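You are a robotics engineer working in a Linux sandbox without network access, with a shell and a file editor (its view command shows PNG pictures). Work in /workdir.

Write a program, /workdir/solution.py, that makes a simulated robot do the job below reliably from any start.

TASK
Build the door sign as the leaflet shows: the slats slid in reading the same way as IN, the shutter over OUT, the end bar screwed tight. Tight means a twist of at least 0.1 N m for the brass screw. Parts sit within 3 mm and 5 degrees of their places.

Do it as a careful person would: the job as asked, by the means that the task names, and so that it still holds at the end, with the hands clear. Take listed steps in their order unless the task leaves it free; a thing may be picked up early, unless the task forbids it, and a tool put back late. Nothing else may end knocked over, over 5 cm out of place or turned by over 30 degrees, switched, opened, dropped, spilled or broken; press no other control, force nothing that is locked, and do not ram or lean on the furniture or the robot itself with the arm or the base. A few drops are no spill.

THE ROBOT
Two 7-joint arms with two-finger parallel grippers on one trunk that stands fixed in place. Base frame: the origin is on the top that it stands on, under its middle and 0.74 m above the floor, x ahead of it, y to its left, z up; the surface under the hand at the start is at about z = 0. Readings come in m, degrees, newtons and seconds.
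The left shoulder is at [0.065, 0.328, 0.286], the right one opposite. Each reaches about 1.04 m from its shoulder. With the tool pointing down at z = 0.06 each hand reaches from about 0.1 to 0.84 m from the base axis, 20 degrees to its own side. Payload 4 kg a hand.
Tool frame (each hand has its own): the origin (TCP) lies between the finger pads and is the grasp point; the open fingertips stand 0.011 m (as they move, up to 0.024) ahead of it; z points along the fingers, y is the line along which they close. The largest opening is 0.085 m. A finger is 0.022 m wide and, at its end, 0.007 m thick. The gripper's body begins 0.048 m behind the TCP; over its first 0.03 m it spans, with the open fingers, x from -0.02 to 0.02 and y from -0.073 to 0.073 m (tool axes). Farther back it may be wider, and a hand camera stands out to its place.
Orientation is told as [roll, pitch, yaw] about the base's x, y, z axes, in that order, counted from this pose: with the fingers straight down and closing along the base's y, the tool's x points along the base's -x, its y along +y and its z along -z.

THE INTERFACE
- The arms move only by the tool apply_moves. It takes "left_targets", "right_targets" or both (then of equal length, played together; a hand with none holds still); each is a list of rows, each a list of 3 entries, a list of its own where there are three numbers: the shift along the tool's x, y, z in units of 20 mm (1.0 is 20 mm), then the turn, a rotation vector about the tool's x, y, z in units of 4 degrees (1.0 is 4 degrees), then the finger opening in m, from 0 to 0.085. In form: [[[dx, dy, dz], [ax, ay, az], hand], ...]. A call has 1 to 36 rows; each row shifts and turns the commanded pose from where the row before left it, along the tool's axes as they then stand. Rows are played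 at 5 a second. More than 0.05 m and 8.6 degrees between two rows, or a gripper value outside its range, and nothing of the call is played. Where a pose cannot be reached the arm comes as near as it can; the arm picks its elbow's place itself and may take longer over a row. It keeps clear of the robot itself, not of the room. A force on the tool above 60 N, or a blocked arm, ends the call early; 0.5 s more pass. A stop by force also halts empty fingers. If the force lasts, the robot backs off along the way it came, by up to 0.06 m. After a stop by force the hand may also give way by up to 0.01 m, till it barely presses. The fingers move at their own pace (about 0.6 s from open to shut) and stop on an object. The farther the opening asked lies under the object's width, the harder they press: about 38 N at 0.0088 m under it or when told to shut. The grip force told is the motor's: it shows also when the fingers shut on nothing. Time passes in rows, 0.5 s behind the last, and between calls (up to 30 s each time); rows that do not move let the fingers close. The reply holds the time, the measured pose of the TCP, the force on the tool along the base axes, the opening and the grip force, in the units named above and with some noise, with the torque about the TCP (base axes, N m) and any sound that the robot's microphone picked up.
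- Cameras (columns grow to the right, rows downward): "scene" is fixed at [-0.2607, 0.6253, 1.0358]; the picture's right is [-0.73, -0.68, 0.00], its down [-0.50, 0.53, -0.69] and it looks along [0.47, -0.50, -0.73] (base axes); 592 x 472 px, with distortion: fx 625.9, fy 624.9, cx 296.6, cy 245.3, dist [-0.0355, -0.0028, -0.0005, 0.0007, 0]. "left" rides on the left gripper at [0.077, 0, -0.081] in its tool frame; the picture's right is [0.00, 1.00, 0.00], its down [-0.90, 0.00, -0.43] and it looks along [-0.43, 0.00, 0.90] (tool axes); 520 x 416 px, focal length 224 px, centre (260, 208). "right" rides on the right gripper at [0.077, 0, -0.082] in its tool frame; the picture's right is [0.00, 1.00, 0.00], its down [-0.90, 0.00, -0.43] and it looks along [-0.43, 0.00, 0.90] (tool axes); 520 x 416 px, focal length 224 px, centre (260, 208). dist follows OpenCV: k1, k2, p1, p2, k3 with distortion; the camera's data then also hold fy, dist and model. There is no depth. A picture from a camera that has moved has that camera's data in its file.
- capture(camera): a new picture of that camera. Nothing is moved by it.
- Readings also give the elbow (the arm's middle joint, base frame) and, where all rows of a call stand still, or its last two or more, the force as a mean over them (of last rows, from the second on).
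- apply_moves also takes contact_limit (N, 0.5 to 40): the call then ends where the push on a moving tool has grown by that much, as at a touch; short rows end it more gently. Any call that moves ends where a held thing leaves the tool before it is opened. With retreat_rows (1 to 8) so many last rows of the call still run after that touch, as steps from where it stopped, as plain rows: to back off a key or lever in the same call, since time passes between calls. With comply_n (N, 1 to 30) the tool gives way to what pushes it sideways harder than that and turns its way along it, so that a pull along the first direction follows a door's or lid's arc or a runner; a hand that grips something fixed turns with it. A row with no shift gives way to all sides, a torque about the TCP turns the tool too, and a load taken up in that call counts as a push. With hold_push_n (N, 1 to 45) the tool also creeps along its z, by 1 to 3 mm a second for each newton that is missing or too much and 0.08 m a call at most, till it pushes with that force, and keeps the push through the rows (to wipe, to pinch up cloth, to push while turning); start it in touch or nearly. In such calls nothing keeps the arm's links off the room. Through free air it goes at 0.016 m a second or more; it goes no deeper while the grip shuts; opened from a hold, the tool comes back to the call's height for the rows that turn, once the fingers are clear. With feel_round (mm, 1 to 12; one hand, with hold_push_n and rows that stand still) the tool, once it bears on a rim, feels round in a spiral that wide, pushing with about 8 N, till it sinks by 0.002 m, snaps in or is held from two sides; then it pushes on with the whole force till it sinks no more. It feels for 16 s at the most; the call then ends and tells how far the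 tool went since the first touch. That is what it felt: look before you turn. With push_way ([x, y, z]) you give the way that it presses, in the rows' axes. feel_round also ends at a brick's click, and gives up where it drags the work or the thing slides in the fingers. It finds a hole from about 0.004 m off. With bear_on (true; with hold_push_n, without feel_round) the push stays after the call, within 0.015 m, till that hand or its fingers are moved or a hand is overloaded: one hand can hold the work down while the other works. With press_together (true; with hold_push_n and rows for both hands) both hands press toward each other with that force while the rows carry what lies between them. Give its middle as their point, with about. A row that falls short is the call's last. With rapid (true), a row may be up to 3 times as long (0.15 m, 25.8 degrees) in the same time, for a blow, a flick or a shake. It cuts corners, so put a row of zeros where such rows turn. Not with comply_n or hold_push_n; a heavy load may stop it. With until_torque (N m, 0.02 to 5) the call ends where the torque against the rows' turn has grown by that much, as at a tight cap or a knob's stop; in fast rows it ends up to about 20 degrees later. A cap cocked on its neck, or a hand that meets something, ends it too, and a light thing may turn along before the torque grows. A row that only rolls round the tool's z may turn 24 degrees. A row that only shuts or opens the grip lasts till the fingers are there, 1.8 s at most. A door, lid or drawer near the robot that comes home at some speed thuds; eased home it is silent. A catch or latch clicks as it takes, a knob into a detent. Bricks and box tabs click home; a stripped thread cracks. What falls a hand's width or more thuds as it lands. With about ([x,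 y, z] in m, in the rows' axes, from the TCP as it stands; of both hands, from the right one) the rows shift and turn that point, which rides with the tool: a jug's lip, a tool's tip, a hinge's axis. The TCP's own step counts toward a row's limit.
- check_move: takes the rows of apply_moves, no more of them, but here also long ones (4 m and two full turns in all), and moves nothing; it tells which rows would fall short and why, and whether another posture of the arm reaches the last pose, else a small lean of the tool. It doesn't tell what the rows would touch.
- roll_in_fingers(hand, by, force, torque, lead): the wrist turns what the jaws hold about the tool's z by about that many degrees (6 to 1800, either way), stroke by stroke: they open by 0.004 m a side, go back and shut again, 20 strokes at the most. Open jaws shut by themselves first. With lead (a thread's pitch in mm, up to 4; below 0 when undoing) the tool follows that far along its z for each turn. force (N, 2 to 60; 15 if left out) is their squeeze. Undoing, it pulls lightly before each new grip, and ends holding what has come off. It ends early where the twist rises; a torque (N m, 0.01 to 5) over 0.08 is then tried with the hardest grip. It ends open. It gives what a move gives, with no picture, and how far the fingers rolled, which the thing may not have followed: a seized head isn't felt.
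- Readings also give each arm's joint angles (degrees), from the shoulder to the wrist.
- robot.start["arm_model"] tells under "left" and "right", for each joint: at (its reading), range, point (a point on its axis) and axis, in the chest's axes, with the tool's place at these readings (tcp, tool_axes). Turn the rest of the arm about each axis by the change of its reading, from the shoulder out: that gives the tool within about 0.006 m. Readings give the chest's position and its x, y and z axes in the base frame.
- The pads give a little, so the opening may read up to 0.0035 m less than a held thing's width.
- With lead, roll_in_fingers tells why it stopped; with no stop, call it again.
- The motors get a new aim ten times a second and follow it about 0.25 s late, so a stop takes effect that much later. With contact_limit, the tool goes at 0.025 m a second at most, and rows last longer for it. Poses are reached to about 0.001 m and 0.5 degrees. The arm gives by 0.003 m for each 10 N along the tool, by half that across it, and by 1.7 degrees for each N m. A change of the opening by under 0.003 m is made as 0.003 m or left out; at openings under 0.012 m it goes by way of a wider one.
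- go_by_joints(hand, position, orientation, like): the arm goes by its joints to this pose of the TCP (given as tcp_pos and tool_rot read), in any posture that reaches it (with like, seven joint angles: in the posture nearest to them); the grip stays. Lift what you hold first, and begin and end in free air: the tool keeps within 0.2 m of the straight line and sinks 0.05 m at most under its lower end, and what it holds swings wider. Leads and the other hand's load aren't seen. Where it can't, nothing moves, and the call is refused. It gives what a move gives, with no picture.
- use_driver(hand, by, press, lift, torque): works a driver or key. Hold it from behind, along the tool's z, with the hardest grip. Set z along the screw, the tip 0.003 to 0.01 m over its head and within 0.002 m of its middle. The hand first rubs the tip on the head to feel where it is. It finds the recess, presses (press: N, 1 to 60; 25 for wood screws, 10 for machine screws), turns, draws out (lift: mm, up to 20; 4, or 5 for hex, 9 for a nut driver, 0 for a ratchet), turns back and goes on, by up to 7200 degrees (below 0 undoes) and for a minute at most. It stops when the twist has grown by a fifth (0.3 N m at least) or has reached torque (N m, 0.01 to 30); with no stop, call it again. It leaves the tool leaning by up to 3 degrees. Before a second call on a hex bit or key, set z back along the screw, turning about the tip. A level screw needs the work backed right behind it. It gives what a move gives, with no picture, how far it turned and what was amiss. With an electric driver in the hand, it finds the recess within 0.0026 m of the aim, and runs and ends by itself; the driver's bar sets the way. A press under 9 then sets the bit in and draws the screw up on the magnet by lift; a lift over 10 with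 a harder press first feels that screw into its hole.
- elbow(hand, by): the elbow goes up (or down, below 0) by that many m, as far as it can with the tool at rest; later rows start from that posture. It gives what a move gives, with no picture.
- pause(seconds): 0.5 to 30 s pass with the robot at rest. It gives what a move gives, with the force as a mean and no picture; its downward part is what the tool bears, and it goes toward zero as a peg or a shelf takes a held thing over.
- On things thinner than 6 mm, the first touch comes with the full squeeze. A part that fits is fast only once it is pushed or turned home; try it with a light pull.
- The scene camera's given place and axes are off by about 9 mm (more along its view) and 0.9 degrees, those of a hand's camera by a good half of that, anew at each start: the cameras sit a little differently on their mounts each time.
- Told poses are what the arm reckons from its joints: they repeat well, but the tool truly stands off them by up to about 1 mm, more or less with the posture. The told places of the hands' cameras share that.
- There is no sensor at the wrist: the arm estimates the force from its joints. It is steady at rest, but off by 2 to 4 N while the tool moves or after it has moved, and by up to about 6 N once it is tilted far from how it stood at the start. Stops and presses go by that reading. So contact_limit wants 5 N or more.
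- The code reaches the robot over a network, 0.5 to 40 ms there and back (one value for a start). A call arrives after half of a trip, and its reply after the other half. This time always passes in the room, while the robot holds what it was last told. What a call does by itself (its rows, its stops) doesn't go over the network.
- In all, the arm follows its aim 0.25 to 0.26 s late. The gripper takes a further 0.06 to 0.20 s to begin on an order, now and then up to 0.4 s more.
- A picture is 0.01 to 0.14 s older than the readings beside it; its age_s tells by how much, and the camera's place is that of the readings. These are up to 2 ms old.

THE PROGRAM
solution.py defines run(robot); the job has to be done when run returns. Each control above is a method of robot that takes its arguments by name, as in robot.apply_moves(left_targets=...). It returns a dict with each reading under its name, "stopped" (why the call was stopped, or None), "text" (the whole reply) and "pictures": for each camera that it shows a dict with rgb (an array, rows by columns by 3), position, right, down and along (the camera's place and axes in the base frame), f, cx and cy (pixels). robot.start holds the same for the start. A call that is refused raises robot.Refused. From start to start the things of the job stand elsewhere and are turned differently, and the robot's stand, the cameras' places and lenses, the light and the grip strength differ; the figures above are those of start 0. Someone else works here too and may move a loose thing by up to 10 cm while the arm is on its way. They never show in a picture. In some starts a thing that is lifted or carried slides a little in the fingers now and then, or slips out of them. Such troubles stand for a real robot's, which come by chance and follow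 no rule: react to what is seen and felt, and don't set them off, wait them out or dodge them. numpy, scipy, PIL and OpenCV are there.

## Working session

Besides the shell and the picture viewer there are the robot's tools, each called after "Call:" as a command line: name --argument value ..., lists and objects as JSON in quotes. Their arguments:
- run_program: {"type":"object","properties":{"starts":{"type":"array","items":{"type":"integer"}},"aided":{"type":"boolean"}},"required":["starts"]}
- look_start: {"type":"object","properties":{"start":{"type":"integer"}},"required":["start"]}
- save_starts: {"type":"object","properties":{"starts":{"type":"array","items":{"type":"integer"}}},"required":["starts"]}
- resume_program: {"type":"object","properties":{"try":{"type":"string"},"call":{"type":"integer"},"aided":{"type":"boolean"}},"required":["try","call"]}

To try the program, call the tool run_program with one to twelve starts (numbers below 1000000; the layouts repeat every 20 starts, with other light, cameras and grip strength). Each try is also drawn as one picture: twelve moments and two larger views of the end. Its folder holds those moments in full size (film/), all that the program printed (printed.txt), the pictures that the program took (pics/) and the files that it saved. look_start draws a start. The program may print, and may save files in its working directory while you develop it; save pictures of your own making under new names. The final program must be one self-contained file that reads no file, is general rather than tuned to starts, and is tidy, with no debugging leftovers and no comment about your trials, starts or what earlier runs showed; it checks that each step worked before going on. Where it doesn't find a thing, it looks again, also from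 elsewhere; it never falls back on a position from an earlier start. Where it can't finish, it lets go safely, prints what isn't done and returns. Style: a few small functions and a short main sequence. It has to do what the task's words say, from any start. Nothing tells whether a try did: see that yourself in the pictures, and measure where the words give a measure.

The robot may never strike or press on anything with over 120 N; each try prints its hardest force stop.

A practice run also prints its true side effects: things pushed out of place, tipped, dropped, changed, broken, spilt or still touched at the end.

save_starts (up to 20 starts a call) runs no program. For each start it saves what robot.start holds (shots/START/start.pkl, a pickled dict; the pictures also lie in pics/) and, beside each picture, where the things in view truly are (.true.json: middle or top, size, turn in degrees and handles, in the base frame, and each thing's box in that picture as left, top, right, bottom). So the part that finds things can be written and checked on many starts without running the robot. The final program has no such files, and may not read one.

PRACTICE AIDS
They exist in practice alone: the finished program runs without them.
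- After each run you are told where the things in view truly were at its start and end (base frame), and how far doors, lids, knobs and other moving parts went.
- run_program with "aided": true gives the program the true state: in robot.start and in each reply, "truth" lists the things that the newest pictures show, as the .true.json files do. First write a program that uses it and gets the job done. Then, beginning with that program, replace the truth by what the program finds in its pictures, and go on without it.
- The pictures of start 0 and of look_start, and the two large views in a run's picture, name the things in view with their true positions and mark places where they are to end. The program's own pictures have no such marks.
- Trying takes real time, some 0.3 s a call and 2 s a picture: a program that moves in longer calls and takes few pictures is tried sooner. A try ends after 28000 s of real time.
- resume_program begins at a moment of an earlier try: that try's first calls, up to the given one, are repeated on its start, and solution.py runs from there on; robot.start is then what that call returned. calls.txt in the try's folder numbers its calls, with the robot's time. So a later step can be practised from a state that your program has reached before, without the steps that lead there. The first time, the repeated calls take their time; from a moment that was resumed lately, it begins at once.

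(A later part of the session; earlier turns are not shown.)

```bash
cd /workdir; wc -l dev/p*.py
```

```text
  206 dev/p1_arm.py
  302 dev/p2_see.py
  104 dev/p3_bench.py
  312 dev/p4_hands.py
  167 dev/p5_job.py
 1091 total
```

```bash
cd /workdir; cat dev/p5_job.py; cat dev/p1_arm.py
```

```text
def nose_depth(board, slat, pose, track):
    """How far the slat's nose lies under the rails of the track; below 0 if it does not."""
    local = np.linalg.inv(board.pose) @ pose
    x, y, z = min(moved(local, [[slat.low[0], 0, 0], [slat.high[0], 0, 0]]), key=lambda end: end[0])
    return MOUTH - x if abs(y - track) < 0.004 and abs(z - FACE) < 0.005 and abs(local[1, 0]) < 0.1 else -1.0


def start_in_track(hands, slat, track, lift):
    """Sets the slat's nose squarely under the rails and lets go, or else lays the slat aside again."""
    half, board = slat.high[0], hands.board
    depth = min(0.03, half / 2)
    arm, place = hands.fetch(slat, [frame(MOUTH + 0.006 + half, track, FACE + lift) @ slat.grips[0]])
    mouth = arm.tool_for(board.pose @ place)
    if arm.slide(frame(z=0.005) @ mouth, 0.01):
        arm.slide(mouth, 0.002)
    nose = [-half * place[0, 0], 0, 0]
    sag = moved(board.pose @ place, nose) - moved(arm.pose @ arm.held, nose)
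    if arm.stopped or sag[2] < -0.0016:
        return hands.put_aside(arm)
    inward = 0.006 + depth
    for _ in range(3):
        arm.slide(frame(*sag) @ arm.tool_for(board.pose @ frame(-inward) @ place), 0.004)
        if hands.dropped(arm):
            return
        view, pose = hands.look(arm), arm.pose @ arm.held
        if not (hands.follow([view]) and hands.steady(arm, view) and nose_depth(board, slat, pose, track) > 0.009):
            arm.slide(frame(z=-0.001) @ arm.aim)
            arm.slide(frame(*board.pose[:2, 0] * (depth + 0.015)) @ arm.aim, 0.004)
            if not hands.follow([hands.look(arm)]) or nose_depth(board, slat, arm.pose @ arm.held, track) < 0.003:
                hands.put_aside(arm)
                hands.inspect(HOLE, 0)
                return
            break
        if abs(pose[:2, 0] @ board.pose[:2, 1]) < 0.025:
            break
        inward = 0.008 + nose_depth(board, slat, pose, track)
    slat.pose = arm.pose @ arm.held
    arm.release()
    arm.rise(0.06)


def push_home(hands, slat, track, rear):
    """Pushes the slat's rear end with the shut fingers towards the closed end; tells whether the bare track begins where it should."""
    home, board = CLOSED_END + 2 * slat.high[0], hands.board
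    arm, start, _ = hands.easiest([board.pose @ frame(rear + 0.019, track, FACE + 0.0035 + fingertip(0), yaw) @ pointing() for yaw in (180, 0)])
    hands.reach(arm, frame(z=0.03) @ start, 0.0)
    if arm.slide(start, 0.005, contact_limit=8):
        arm.slide(frame(*board.pose[:2, 0] * (home - rear - 0.0105)) @ start, 0.007)
        arm.slide(frame(*board.pose[:2, 0] * 0.005) @ arm.aim)
    view, xs = hands.inspect(home, track), np.arange(home - 0.008, home + 0.008, 0.0005)
    plane = board.pose @ frame(0, track, FACE + 0.007)
    bare = sum(chart([view], colour, plane, xs, np.arange(-0.007, 0.0071, 0.001)).mean(0) for colour in ("wood", "green"))
    return -0.003 < xs[(bare > 0.5).argmax()] - home < 0.0036


def slide_in(hands, slat, track):
    for lift in (0.0005, 0.0005, 0.001, 0.0, 0.001, 0.0005):
        start_in_track(hands, slat, track, lift)
        depth = nose_depth(hands.board, slat, slat.pose, track)
        if depth > 0.003:
            slat.fitted, slat.pose = True, None
            if any(push_home(hands, slat, track, MOUTH - depth + 2 * slat.high[0]) for _ in range(3)):
                return
            break
    raise Unfinished("the " + slat.name + " is not slid home")


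def set_bar(hands, bar):
    for _ in range(4):
        arm, place = hands.fetch(bar, [frame(HOLE, 0, FACE - 0.0003, 90) @ grip for grip in bar.grips], POCKET_FLOOR)
        goal = arm.tool_for(hands.board.pose @ place)
        arm.slide(frame(z=0.008) @ goal, 0.01)
        error = (goal - frame(z=-0.008) @ arm.pose)[:3, 3]
        arm.slide(frame(*error[:2] * 0.7) @ goal, 0.002, contact_limit=6)
        if hands.dropped(arm):
            continue
        arm.release()
        if any(abs(hands.feel(0.034, rub=True) - BAR_TOP) < 0.0015 for _ in range(4)):
            bar.fitted, bar.pose = True, None
            return
        bar.pose = hands.board.pose @ place
        hands.find(bar)
    raise Unfinished("the end bar is not in its pocket")


def stand_screw(hands, screw):
    """Drops the screw into the bar's hole, feeling for it before letting go."""
    offsets = [(0, 0), (2, 0), (-2, 0), (0, 2), (0, -2), (2, 2), (-2, -2), (2, -2), (-2, 2), (4, 0), (-4, 0)]
    for _ in range(5):
        arm, place = hands.fetch(screw, [frame(HOLE, 0, BAR_TOP, yaw) @ SCREW_STANDING @ SCREW_GRIP for yaw in range(90, 271, 30)], BAR_TOP)
        rim = arm.tool_for(hands.board.pose @ place)
        arm.travel(frame(z=0.012) @ rim)
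        for offset in offsets:
            aim = frame(*moved(frame(yaw=heading(rim)), [*offset, 0]) / 1000) @ rim
            arm.slide(frame(z=0.003) @ aim, 0.004)
            arm.slide(frame(z=-0.0085) @ aim, 0.002, contact_limit=6)
            entered = arm.pose[2, 3] < rim[2, 3] - 0.005
            if entered or arm.width < screw.width - 0.003:
                break
            arm.slide(frame(z=0.004) @ arm.aim)
        if entered or arm.width < screw.width - 0.003:
            arm.release()
            arm.rise(0.1)
            hands.inspect(HOLE, 0)
            if 0.029 < hands.feel(0.04) < 0.037:
                screw.fitted, screw.pose = True, None
                return
            screw.pose = hands.board.pose @ frame(HOLE)
            hands.find(screw)
        else:
            hands.put_aside(arm)
    raise Unfinished("the screw is not in its hole")


def tighten(hands):
    """Rolls the screw down between the fingertips until the loose board turns along with it."""
    board = hands.board
    for _ in range(6):
        before = board.pose
        arm, pose, _ = hands.easiest([before @ frame(HOLE, 0, BAR_TOP + fingertip(0.02), yaw) @ pointing() for yaw in (0, 180)])
        hands.reach(arm, frame(z=0.05) @ pose, 0.022)
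        hands.confirm(hands.look(arm), board)
        pose = board.pose @ np.linalg.inv(before) @ pose
        arm.slide(frame(z=0.004) @ pose, 0.01)
        arm.slide(frame(z=-0.003) @ pose, 0.001, contact_limit=5)
        height = arm.pose[2, 3] + 0.0014
        radius, azimuth = arm.polar(pose)[:2]
        start = arm.at(radius, azimuth, height, 75)
        arm.slide(frame(z=0.004) @ arm.aim)
        arm.travel(frame(z=0.003) @ start)
        arm.slide(start, 0.001)
        arm.slide(frame(*(start - arm.pose)[:3, 3] * 0.7) @ start)
        for _ in range(3):
            arm.note(hands.robot.roll_in_fingers(hand=arm.side, by=1200, force=15, torque=0.08, lead=0.01))
            if arm.stopped:
                break
        arm.aim, arm.opening = arm.pose, 0.022
        arm.rise(0.1)
        hands.inspect(HOLE, 0)
        if wrap(heading(before) - heading(board.pose)) > 2 and hands.feel(0.037) < 0.031:
            return
    raise Unfinished("the screw does not get tight")


def run(robot):
    hands = Hands(robot)
    _, name, hours, shutter, bar, screw = hands.things
    steps = [("find the parts", hands.survey),
             ("make room at the board's mouth", hands.clear_lane),
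             ("slide in the name slat", lambda: slide_in(hands, name, TRACK)),
             ("slide in the hours slat", lambda: slide_in(hands, hours, 0.0)),
             ("slide the shutter over OUT", lambda: slide_in(hands, shutter, -TRACK)),
             ("set the end bar", lambda: set_bar(hands, bar)),
             ("put in the screw", lambda: stand_screw(hands, screw)),
             ("tighten the screw", lambda: tighten(hands))]
    try:
        while steps:
            steps[0][1]()
            steps.pop(0)
    except (Unfinished, robot.Refused) as reason:
        print(f"Stopped: {reason}. Not done:", ", ".join(what for what, _ in steps))
    for arm in hands.arms:
        if arm.load:
            hands.put_aside(arm)
        arm.park()
from collections import namedtuple
from itertools import product

import cv2
import numpy as np
from scipy.optimize import least_squares
from scipy.spatial.transform import Rotation

UPPER_ARM, FOREARM, HAND, SHOULDER_Z = 0.4208, 0.3143, 0.310, 0.286

# The board's frame: x runs as the words read, from the closed end to the mouth; z = 0 is the bench.
TRACK, CLOSED_END, MOUTH, HOLE = 0.03575, -0.0993, 0.060, 0.070
POCKET_FLOOR, FACE, BAR_TOP = 0.0103, 0.016, 0.026


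class Unfinished(Exception):
    """The job cannot go on."""


def frame(x=0.0, y=0.0, z=0.0, yaw=0.0):
    """A level pose as a 4 x 4 matrix."""
    c, s = np.cos(np.radians(yaw)), np.sin(np.radians(yaw))
    return np.array([[c, -s, 0, x], [s, c, 0, y], [0, 0, 1, z], [0, 0, 0, 1.0]])


def pitch(angle):
    """A turn about y that dips the x axis."""
    c, s = np.cos(np.radians(angle)), np.sin(np.radians(angle))
    return np.array([[c, 0, s, 0], [0, 1, 0, 0], [-s, 0, c, 0], [0, 0, 0, 1.0]])


def pointing(lean=0.0):
    """The tool pointing down with its camera on the +x side, the fingers leaning that way."""
    return pitch(-lean) @ np.diag([1.0, -1.0, -1.0, 1.0])


def moved(pose, points):
    """The points carried by a pose, or by each of a stack of poses."""
    return np.asarray(points) @ pose[..., :3, :3].swapaxes(-1, -2) + (pose[:, None, :3, 3] if pose.ndim > 2 else pose[:3, 3])


def wrap(angle):
    return (angle + 180) % 360 - 180


def bearing(vector):
    return np.degrees(np.arctan2(vector[1], vector[0]))


def heading(pose):
    return bearing(pose[:2, 0])


def fingertip(opening):
    """How far the fingertips stand ahead of the TCP."""
    return 0.0106 + 0.057 * (np.sqrt(1 - (0.65 - (0.085 - opening) / 0.114) ** 2) - 0.76)


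class Arm:
    def __init__(self, robot, side):
        self.robot, self.side = robot, side
        self.sign = 1 if side == "left" else -1
        self.base = np.array(robot.start["arm_model"][side]["point"][0][:2])
        self.note(robot.start)
        self.aim, self.opening = self.pose, 0.085
        camera = robot.start["pictures"][side]
        self.lever = np.array([camera["right"], camera["down"], camera["along"]]) @ (camera["position"] - self.pose[:3, 3])
        self.mount = np.zeros(6)
        self.parked, self.knocks = False, 0
        self.load = self.held = self.reference = None

    def note(self, reply):
        self.reply, self.stopped = reply, reply["stopped"]
        self.width = reply[self.side + "_grip_width"]
        self.pose = frame(*reply[self.side + "_tcp_pos"])
        turn = Rotation.from_euler("xyz", reply[self.side + "_tool_rot"], degrees=True)
        self.pose[:3, :3] = turn.as_matrix() @ np.diag([-1.0, 1.0, -1.0])

    def joints(self, pose):
        """Joint angles that reach the pose with the elbow straight up, or None."""
        span = moved(pose, [0, 0, -HAND]) - [*self.base, SHOULDER_Z]
        length = np.linalg.norm(span)
        if not 0.252 < length < 0.725:
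            return None
        elbow = np.arccos((length**2 - UPPER_ARM**2 - FOREARM**2) / (2 * UPPER_ARM * FOREARM))
        shoulder = np.arccos(span[2] / length) - np.arcsin(FOREARM * np.sin(elbow) / length)
        swing = np.arctan2(span[1], span[0])
        wrist = Rotation.from_euler("ZY", [swing, shoulder + elbow]).as_matrix().T @ pose[:3, :3]
        roll, bend = np.arctan2(wrist[1, 2], wrist[0, 2]), np.arccos(np.clip(wrist[2, 2], -1, 1))
        twist = np.arctan2(-wrist[2, 1], wrist[2, 0])
        return np.degrees([swing, shoulder, 0, elbow, roll, bend, twist]) * [-self.sign, 1, 1, 1, self.sign, 1, self.sign]

    def strain(self, *poses):
        """0 where the arm reaches all poses at ease, more towards its limits, inf beyond them."""
        worst = 0.0
        for pose in poses:
            q = self.joints(pose)
            if q is None or not 18 < q[5] < 112 or abs(q[4]) > 95 or abs(q[6]) > 168:
                return np.inf
            worst = max(worst, (abs(q[6]) - 115) / 30, (q[3] - 130) / 20, (35 - q[3]) / 20)
        return worst

    def play(self, poses, **options):
        """Moves through the poses; tells whether the hand got to the last one."""
        rows = []
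        for pose in poses:
            step = np.linalg.inv(self.aim) @ pose
            turn = Rotation.from_matrix(step[:3, :3]).as_rotvec(degrees=True)
            rows.append([(step[:3, 3] / 0.02).tolist(), (turn / 4).tolist(), self.opening])
            self.aim = pose
        for first in range(0, len(rows), 36):
            self.note(self.robot.apply_moves(**{self.side + "_targets": rows[first:first + 36]}, **options))
            if self.stopped:
                break
        miss = np.linalg.inv(self.aim) @ self.pose
        arrived = np.linalg.norm(miss[:3, 3]) < 0.005 and np.trace(miss[:3, :3]) > 2.997
        if self.stopped or not arrived:
            self.aim = self.pose
        if "passed its limit" in str(self.stopped):
            self.knocks += 1
            if self.knocks > 1:
                raise Unfinished("something unseen is in the " + self.side + " arm's way")
        return arrived and not self.stopped

    def slide(self, goal, pace=0.03, **options):
        """Goes in a straight line, by at most `pace` metres a row."""
        shift = goal[:3, 3] - self.aim[:3, 3]
        turn = Rotation.from_matrix(self.aim[:3, :3].T @ goal[:3, :3]).as_rotvec()
        count = int(max(np.linalg.norm(shift) / pace, np.linalg.norm(turn) / (4 * pace))) + 1
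        poses = []
        for t in np.arange(1, count + 1) / count:
            poses.append(frame(*self.aim[:3, 3] + t * shift))
            poses[-1][:3, :3] = self.aim[:3, :3] @ Rotation.from_rotvec(t * turn).as_matrix()
        return self.play(poses + [goal], **options)

    def polar(self, pose):
        """Radius, azimuth, height, twist and lean of a tool pose, as seen from the arm's base."""
        out = pose[:2, 3] - self.base
        lean = np.degrees(np.arcsin(pose[2, 0]))
        return np.array([np.linalg.norm(out), bearing(out), pose[2, 3], wrap(heading(pose) - bearing(out)), lean])

    def at(self, radius, azimuth, height, twist, lean=0.0):
        return frame(*self.base, height, azimuth) @ frame(radius, yaw=twist) @ pointing(lean)

    def sweep(self, goal, pace, bow=np.zeros(5)):
        """Poses that swing round the base to the goal, so that the wrist never has to pass its stop."""
        start, end = self.polar(self.aim), self.polar(goal)
        most = abs(end - start) + 4 * abs(bow)
        length = np.linalg.norm([most[0], np.radians(most[1]) * max(start[0], end[0]), most[2]])
        turn = np.hypot(abs((end - start)[[1, 3]].sum()) + 4 * abs(bow[[1, 3]].sum()), most[4])
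        shares = np.linspace(0, 1, int(max(length / pace, turn / 7.5)) + 2)[1:]
        return np.array([self.at(*start + (end - start) * t + 4 * t * (1 - t) * bow) for t in shares])

    def travel(self, goal, bow=np.zeros(5)):
        return self.play([*self.sweep(goal, 0.04, bow), goal])

    def grip(self, opening):
        self.opening = opening
        return self.play([self.aim])

    def release(self):
        self.grip(self.load.width + 0.011)
        self.load = None

    def squared(self, pose, grip):
        """Where a thing that lay at the pose is once the fingers have centred it and turned it square."""
        square = frame(yaw=heading(self.pose) - heading(pose @ grip)) @ pose
        square[:3, 3] = pose[:3, 3]
        return square @ frame(0, square[:3, 1] @ (self.pose - square)[:3, 3])

    def lifted(self, tool, height):
        """The tool pose shifted so that the lowest point of its load is at the height."""
        return frame(z=height - moved(tool @ self.held, self.load.corners)[:, 2].min()) @ tool

    def tool_for(self, pose):
        """Where the tool has to be for its load to be at the pose."""
        return pose @ np.linalg.inv(self.held)

    def rise(self, height):
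        if self.aim[2, 3] < height - 0.005:
            self.slide(frame(z=height - self.aim[2, 3]) @ self.aim, 0.02)

    def untangle(self):
        """Goes from the starting posture to one with the elbow up, above the same part of the bench."""
        radius, azimuth = self.polar(self.aim)[:2]
        goal = self.at(min(radius, 0.42), azimuth, 0.33, 0)
        self.note(self.robot.go_by_joints(hand=self.side, position=goal[:3, 3].tolist(), orientation=[0, 0, wrap(azimuth + 180)],
                                          like=self.joints(goal).tolist()))
        self.aim = self.pose

    def park(self):
        """Folds the arm close to its base and swings it aside."""
        if not self.parked:
            azimuth = self.polar(self.aim)[1]
            self.rise(0.12)
            self.travel(self.at(0.28, azimuth, 0.22, 90 * self.sign))
            self.travel(self.at(0.175, azimuth, 0.22, 90 * self.sign))
            self.travel(self.at(0.175, 90 * self.sign, 0.22, 90 * self.sign))
            self.parked = True

    def unpark(self, goal):
        if self.parked:
            azimuth = self.polar(goal)[1]
            self.travel(self.at(0.175, azimuth, 0.22, 90 * self.sign))
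            self.travel(self.at(0.28, azimuth, 0.22, 90 * self.sign))
            self.parked = False
```

```bash
cd /workdir; cat dev/p4_hands.py
```

```text
class Hands:
    """Finding, picking up, carrying and putting down the things of the job."""

    SURVEY = 0.33

    def __init__(self, robot):
        self.robot, self.things = robot, things()
        self.board = self.things[0]
        self.arms = [Arm(robot, "left"), Arm(robot, "right")]
        self.bench = None

    def look(self, arm):
        return View(arm, self.robot.capture(camera=arm.side)["pictures"][arm.side])

    def reach(self, arm, goal, opening=0.085):
        """Takes the empty hand to the goal, the other arm out of the way."""
        for other in self.arms:
            if other is not arm:
                other.park()
        arm.unpark(goal)
        arm.rise(min(goal[2, 3], 0.1))
        arm.opening = opening
        return arm.travel(goal, self.bench.route(arm, goal)[0]) if self.bench else arm.travel(goal)

    def easiest(self, poses, thing=None):
        """The arm and the tool pose that are least awkward, and how awkward they are."""
        options = [(arm, pose, self.bench.effort(arm, pose, thing or self.board)) for arm in self.arms for pose in poses]
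        return min(options, key=lambda option: option[2] + 1.2 * option[0].parked)

    def plausible(self, thing, pose, level):
        """Whether a thing can be there: away from the leaflet's drawings and, if raised, resting on something."""
        rim = moved(pose, thing.rim()[None])
        if self.bench is None or thing is self.board:
            return True
        return self.bench.headroom(rim).min() > 0 and (not level or (pose[2, 3] > 0.003 and self.bench.room(rim, thing).min() < 0.005))

    def locate(self, views, thing, centre, radius, least=0.3, fallen=False):
        """Updates the thing's pose from the pictures; tells whether it was there. A fallen one may rest in any way."""
        others = [other for other in self.things if other is not thing and other.pose is not None]
        fits = [(least, None, thing.posture)]
        for posture, level in product(thing.postures, (0.0, FACE)) if fallen else [(thing.posture, 0.0)]:
            thing.assume(posture)
            taken = [moved(other.pose, other.solids[1] if level and other is self.board else other.box(0.004))
                     for other in others if not (level and thing.text)]
            for score, rough in search(views, thing, centre, radius, level, taken)[:3]:
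                for turned in (rough, rough @ frame(0.022, yaw=180)) if thing.top < 0.005 else (rough,):
                    if score > least and self.plausible(thing, turned, 0.0):
                        pose, share = fit(views, thing, turned, level > 0)
                        fits.append((score * share * self.plausible(thing, pose, level), pose, posture))
        _, pose, posture = max(fits, key=lambda option: option[0])
        thing.assume(posture)
        if pose is not None:
            turn = 0 if thing.pose is None else wrap(heading(thing.pose) - heading(pose))
            thing.pose = pose @ frame(yaw=round(turn / thing.symmetry) * thing.symmetry)
        return pose is not None

    def confirm(self, view, thing):
        """Refines the thing's pose where it still lies about as expected."""
        pose, share = fit([view], thing, thing.pose)
        if share > thing.least:
            thing.pose = pose
        return share > thing.least

    def look_round(self, arm, radius, azimuth, height):
        views = []
        for twist in (0, 60, 120):
            pose = arm.at(radius, azimuth, height, twist * arm.sign)
            if self.bench is None or self.bench.effort(arm, pose, self.board) < 2 and self.reach(arm, pose):
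                arm.travel(pose)
                views.append(self.look(arm))
        return views

    def survey(self):
        """Finds the board and the parts, and maps the bench."""
        for arm in self.arms:
            arm.untangle()
        views = [view for arm in self.arms for view in self.look_round(arm, *arm.polar(arm.aim)[:2], self.SURVEY)]
        spare = [(arm, azimuth * arm.sign) for azimuth in (-55, -10) for arm in self.arms]
        while not self.locate(views, self.board, np.array([0.3, 0.0]), 0.85, 0.15):
            if not spare:
                raise Unfinished("the board is not to be found")
            arm, azimuth = spare.pop(0)
            self.reach(arm, arm.at(0.3, azimuth, self.SURVEY, 0))
            views += self.look_round(arm, 0.3, azimuth, self.SURVEY)
        self.bench = Bench(views, self.things, self.arms)
        for arm in self.arms:
            arm.park()
        self.arms = [arm for arm in self.arms if arm.polar(self.board.pose)[0] < 0.85]
        views = [view for view in views if view.arm in self.arms] + [view for arm in self.arms for view in self.calibrate(arm)]
        for thing in self.things[1:]:
            if not self.locate(views, thing, self.board.pose[:2, 3], 0.55, 0.1):
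                self.find(thing)
        self.bench = Bench(views, self.things, self.arms)

    def calibrate(self, arm):
        """Learns how the camera sits on the hand from views of the board."""
        for _ in range(3):
            radius, azimuth = arm.polar(self.board.pose)[:2]
            radius, views = np.clip(radius, 0.28, 0.64), []
            for aside, height, twist in ((0.13, 0.22, 0), (0.03, 0.1, 120), (0, 0.08, 0), (-0.03, 0.1, -120), (-0.13, 0.22, 0)):
                poses = [arm.at(radius, azimuth + np.degrees(aside / radius) * arm.sign, height, t) for t in range(-120, 121, 20)]
                self.reach(arm, min(poses, key=lambda pose: self.bench.effort(arm, pose, self.board) + abs(arm.polar(pose)[3] - twist) / 100))
                views.append(self.look(arm))
            guesses = [self.board.pose for view in views if self.locate([view], self.board, self.board.pose[:2, 3], 0.15, 0.05)]
            if len(guesses) == len(views):
                pose, share = refine(views, self.board, guesses[2], guesses=guesses)
                if share > 0.65:
                    self.board.pose = pose
                    return views
                arm.mount = np.zeros(6)
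        raise Unfinished("the " + arm.side + " camera does not agree with the board")

    def find(self, thing):
        """Searches the bench from several places, beginning where the thing was last."""
        last = (self.board if thing.pose is None else thing).pose[:2, 3]
        spots = sorted((last + (x, y) for x in np.arange(-0.4, 0.5, 0.1) for y in np.arange(-0.4, 0.5, 0.1)), key=lambda s: np.linalg.norm(s - last))
        seen = []
        for spot in spots:
            if any(np.linalg.norm(spot - other) < 0.03 + 0.5 * np.linalg.norm(spot - last) for other in seen):
                continue
            arm, pose, effort = self.easiest([frame(*spot, 0.2, yaw) @ pointing() for yaw in range(0, 360, 45)], thing)
            views = self.look_round(arm, *arm.polar(pose)[:3]) if effort < 2 else []
            if views:
                seen.append(spot)
                if thing is not self.board:
                    self.follow(views)
                if self.locate(views, thing, spot, 0.25, 0.22, thing is not self.board):
                    return
        raise Unfinished("the " + thing.name + " is not to be found")

    def pick(self, arm, thing, grip):
        """Takes hold of the thing; False if it has moved or was missed, with its pose brought up to date."""
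        expected = thing.pose
        if self.reach(arm, frame(z=0.085) @ expected @ grip, 0.06):
            view = self.look(arm)
            if (thing.raised or self.locate([view], thing, expected[:2, 3], 0.13)) and self.confirm(view, thing):
                if np.linalg.norm((thing.pose - expected)[:2, 3]) > 0.015 or thing.pose[:2, 0] @ expected[:2, 0] < 0.9:
                    return False
                if self.close_on(arm, thing, grip):
                    return True
        arm.rise(0.1)
        self.find(thing)
        return False

    def close_on(self, arm, thing, grip):
        arm.opening = thing.width + 0.014
        arm.slide(frame(z=0.028) @ thing.pose @ grip)
        if not (self.confirm(self.look(arm), thing) and (arm.slide(thing.pose @ grip, 0.005, contact_limit=8) or thing.raised)):
            return False
        if arm.stopped:
            arm.slide(frame(z=0.001) @ arm.aim)
        arm.grip(0.0)
        if abs(arm.width - thing.width + 0.0005) > (0.008 if thing.raised else 0.0025):
            arm.grip(thing.width + 0.014)
            return False
        arm.reference, thing.pose = self.look(arm), arm.squared(thing.pose, grip)
        self.confirm(arm.reference, thing)
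        arm.load, arm.held = thing, np.linalg.inv(arm.pose) @ arm.squared(thing.pose, grip)
        return True

    def carry(self, arm, goal):
        """Takes the load gently over the goal, the tool upright; False if it was dropped on the way."""
        radius, azimuth, height, twist, _ = arm.polar(arm.tool_for(goal))
        over = arm.at(np.clip(radius, 0.25, 0.71), azimuth, height, twist)
        bow, high = self.bench.route(arm, over)
        height = max(0.038 if high else 0.026, 0.01 + arm.load.raised * moved(arm.load.pose, arm.load.corners)[:, 2].max())
        if arm.slide(arm.lifted(arm.aim, height), 0.008):
            arm.play([arm.lifted(pose, height) for pose in [*arm.sweep(over, 0.025, bow), over]])
        return not self.dropped(arm)

    def dropped(self, arm):
        thing = arm.load
        if arm.width > thing.width - 0.003 and "left the tool" not in str(arm.stopped):
            return False
        thing.pose = frame(*arm.pose[:2, 3], 0, heading(thing.pose))
        arm.rise(0.1)
        arm.load = None
        self.find(thing)
        return True

    def steady(self, arm, view):
        """Whether the load sits in the fingers as it did when it was gripped."""
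        if arm.load.name == "screw":
            return abs(screw_length(view) - screw_length(arm.reference)) < 0.0011
        shifts = creep(arm.reference, view, arm.load, arm.held)
        return abs(shifts[:, 0][shifts[:, 1] > 0.8]).max(initial=0) < 1.1 and (shifts[:, 1] > 0.8).any()

    def lower(self, arm, spot):
        """Sets the load down at the spot that it hangs over."""
        if arm.slide(frame(z=0.022) @ arm.tool_for(spot), 0.02):
            arm.slide(frame(z=0.0003) @ arm.tool_for(spot), 0.005, contact_limit=6)
        if not self.dropped(arm):
            arm.load.pose = spot
            arm.release()
            arm.rise(0.1)

    def put_aside(self, arm):
        grip = np.linalg.inv(arm.held)
        spot = min(self.bench.spots(arm.load)[:300], key=lambda spot: max(self.bench.effort(arm, spot @ grip, arm.load), 0.5))
        if self.carry(arm, spot):
            self.lower(arm, spot)

    def plan(self, thing, pose, goals):
        """The least awkward way to take the thing from the pose to one of the goals: effort, arm, grip, goal."""
        options = []
        for arm in self.arms:
            takes, puts = ([(self.bench.effort(arm, base @ tool, thing), arm.polar(base @ tool)[3], tool) for tool in tools]
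                           for base, tools in ((pose, thing.grips), (self.board.pose, goals)))
            options += [(take[0] + put[0] + abs(take[1] - put[1]) / 1000 + 0.2 * arm.parked, arm, take[2], put[2]) for take in takes for put in puts]
        return min(options, key=lambda option: option[0])

    def detour(self, thing, goals):
        """The least awkward way to lay the thing where it can be taken to a goal with ease: effort, arm, grip, spot."""
        takes = [(self.bench.effort(arm, thing.pose @ grip, thing) + 0.2 * arm.parked + 5 * abs(grip[0, 3]), arm, grip)
                 for arm in self.arms for grip in thing.spare_grips]
        best = (np.inf, None, None, None)
        for spot in self.bench.spots(thing)[:800]:
            onward = self.plan(thing, spot, goals)[0]
            for take, arm, grip in takes:
                if take + onward < best[0] - 0.3:
                    effort = take + onward + self.bench.effort(arm, spot @ grip, thing)
                    best = (effort, arm, grip, spot) if effort < best[0] - 0.3 else best
            if best[0] < 0.7 + min(take[0] for take in takes):
                break
        return best

    def fetch(self, thing, goals, hole_level=None):
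        """Brings the thing near one of the tool's goals, given in the board's frame; returns the arm and the thing's place."""
        for _ in range(16):
            effort, arm, grip, goal = self.plan(thing, thing.pose, goals)
            effort = np.inf if thing.raised else effort
            detour = self.detour(thing, goals) if effort > 2 else (np.inf,)
            if min(effort, detour[0]) > 6:
                break
            if detour[0] + 1 < effort:
                _, arm, grip, spot = detour
                if self.pick(arm, thing, grip) and self.carry(arm, spot):
                    self.lower(arm, spot)
            elif self.pick(arm, thing, grip) and self.carry(arm, self.board.pose @ frame(0.02) @ goal @ arm.held):
                view = self.look(arm)
                there = self.confirm(view, self.board)
                if there and self.steady(arm, view):
                    middle = hole(view, self.board.pose @ frame(HOLE, 0, hole_level)) if hole_level else None
                    self.board.pose = self.board.pose @ frame(*() if middle is None else middle)
                    return arm, goal @ np.linalg.inv(grip)
                if not there:
                    self.locate([view], self.board, self.board.pose[:2, 3], 0.13, 0.15)
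                self.put_aside(arm)
                if not there:
                    self.inspect(HOLE, 0)
                    self.clear_lane()
        raise Unfinished("the " + thing.name + " could not be brought to the board")

    def inspect(self, x, y):
        """Looks straight down on a point of the board and brings the board's pose up to date."""
        for _ in range(3):
            before = self.board.pose
            arm, pose, _ = self.easiest([before @ frame(x, y, 0.125, yaw) @ frame(-0.077) @ pointing() for yaw in (180, 135, 225, 90, 270, 45, 315, 0)])
            self.reach(arm, pose)
            view = self.look(arm)
            if not self.follow([view]):
                self.find(self.board)
            if np.linalg.norm(moved(before, [x, y, 0]) - moved(self.board.pose, [x, y, 0])) < 0.02:
                return view
        raise Unfinished("the board keeps moving")

    def follow(self, views):
        """Follows the board where it has been pushed along or turned a little."""
        starts = [frame(shift) for shift in (0, -0.008, -0.016, -0.024, -0.032)] + [frame(HOLE, yaw=turn) @ frame(-HOLE) for turn in (-6, -12, -18)]
        pose, share = max((refine(views, self.board, self.board.pose @ start) for start in starts), key=lambda fit: fit[1])
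        if share > 0.55:
            self.board.pose = pose
        return share > 0.55

    def feel(self, highest, rub=False):
        """The height of what lies at the board's hole, felt with the shut fingers, which may rub it about if it stands proud."""
        arm, pose, _ = self.easiest([self.board.pose @ frame(HOLE, 0, fingertip(0), yaw) @ pointing() for yaw in (90, -90)])
        self.reach(arm, frame(z=0.05) @ pose, 0.0)
        arm.slide(frame(z=highest + 0.003) @ pose, 0.015)
        arm.slide(frame(z=BAR_TOP - 0.004) @ pose, 0.002, contact_limit=6)
        height = arm.pose[2, 3] - fingertip(0)
        if rub and height > BAR_TOP + 0.0015:
            turns = np.arange(0, 4.1 * np.pi, np.pi / 6)
            spiral = (np.array([0.00018 * np.sin(turns), 0.0004 * np.cos(turns)]) * turns).T @ self.board.pose[:2, :2].T
            arm.play([frame(*shift, -0.0016) @ arm.aim for shift in spiral])
        arm.rise(0.07)
        return height

    def clear_lane(self):
        """Drags the board by its inner rails where there is no room or reach to slide the slats in."""
        board = self.board
        for _ in range(0 if any(thing.fitted for thing in self.things) else 6):
            moves, costs = self.bench.board_moves(self.arms)
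            if any(cost < costs[0] + 0.06 and abs(move).max() < 1e-6 for move, cost in zip(moves, costs)):
                return
            for move in moves[:100]:
                path = [board.pose @ frame(*move * share) for share in np.linspace(0, 1, int(max(np.hypot(*move[:2]) / 0.01, abs(move[3]) / 3)) + 2)]
                options = [(max(self.bench.effort(arm, pose @ grip, board) for pose in path), arm, grip) for arm in self.arms for grip in board.grips]
                effort, arm, grip = min(options, key=lambda option: option[0])
                if effort < 2:
                    break
            else:
                return
            if self.pick(arm, board, grip):
                arm.play([arm.tool_for(pose) for pose in path[1:] + path[-1:]])
                board.pose = frame(*(arm.pose @ arm.held)[:2, 3], 0, heading(arm.pose @ arm.held))
                arm.release()
                self.inspect(0, 0)
                if np.linalg.norm((board.pose - path[-1])[:2, 3]) < 0.008:
                    return
```

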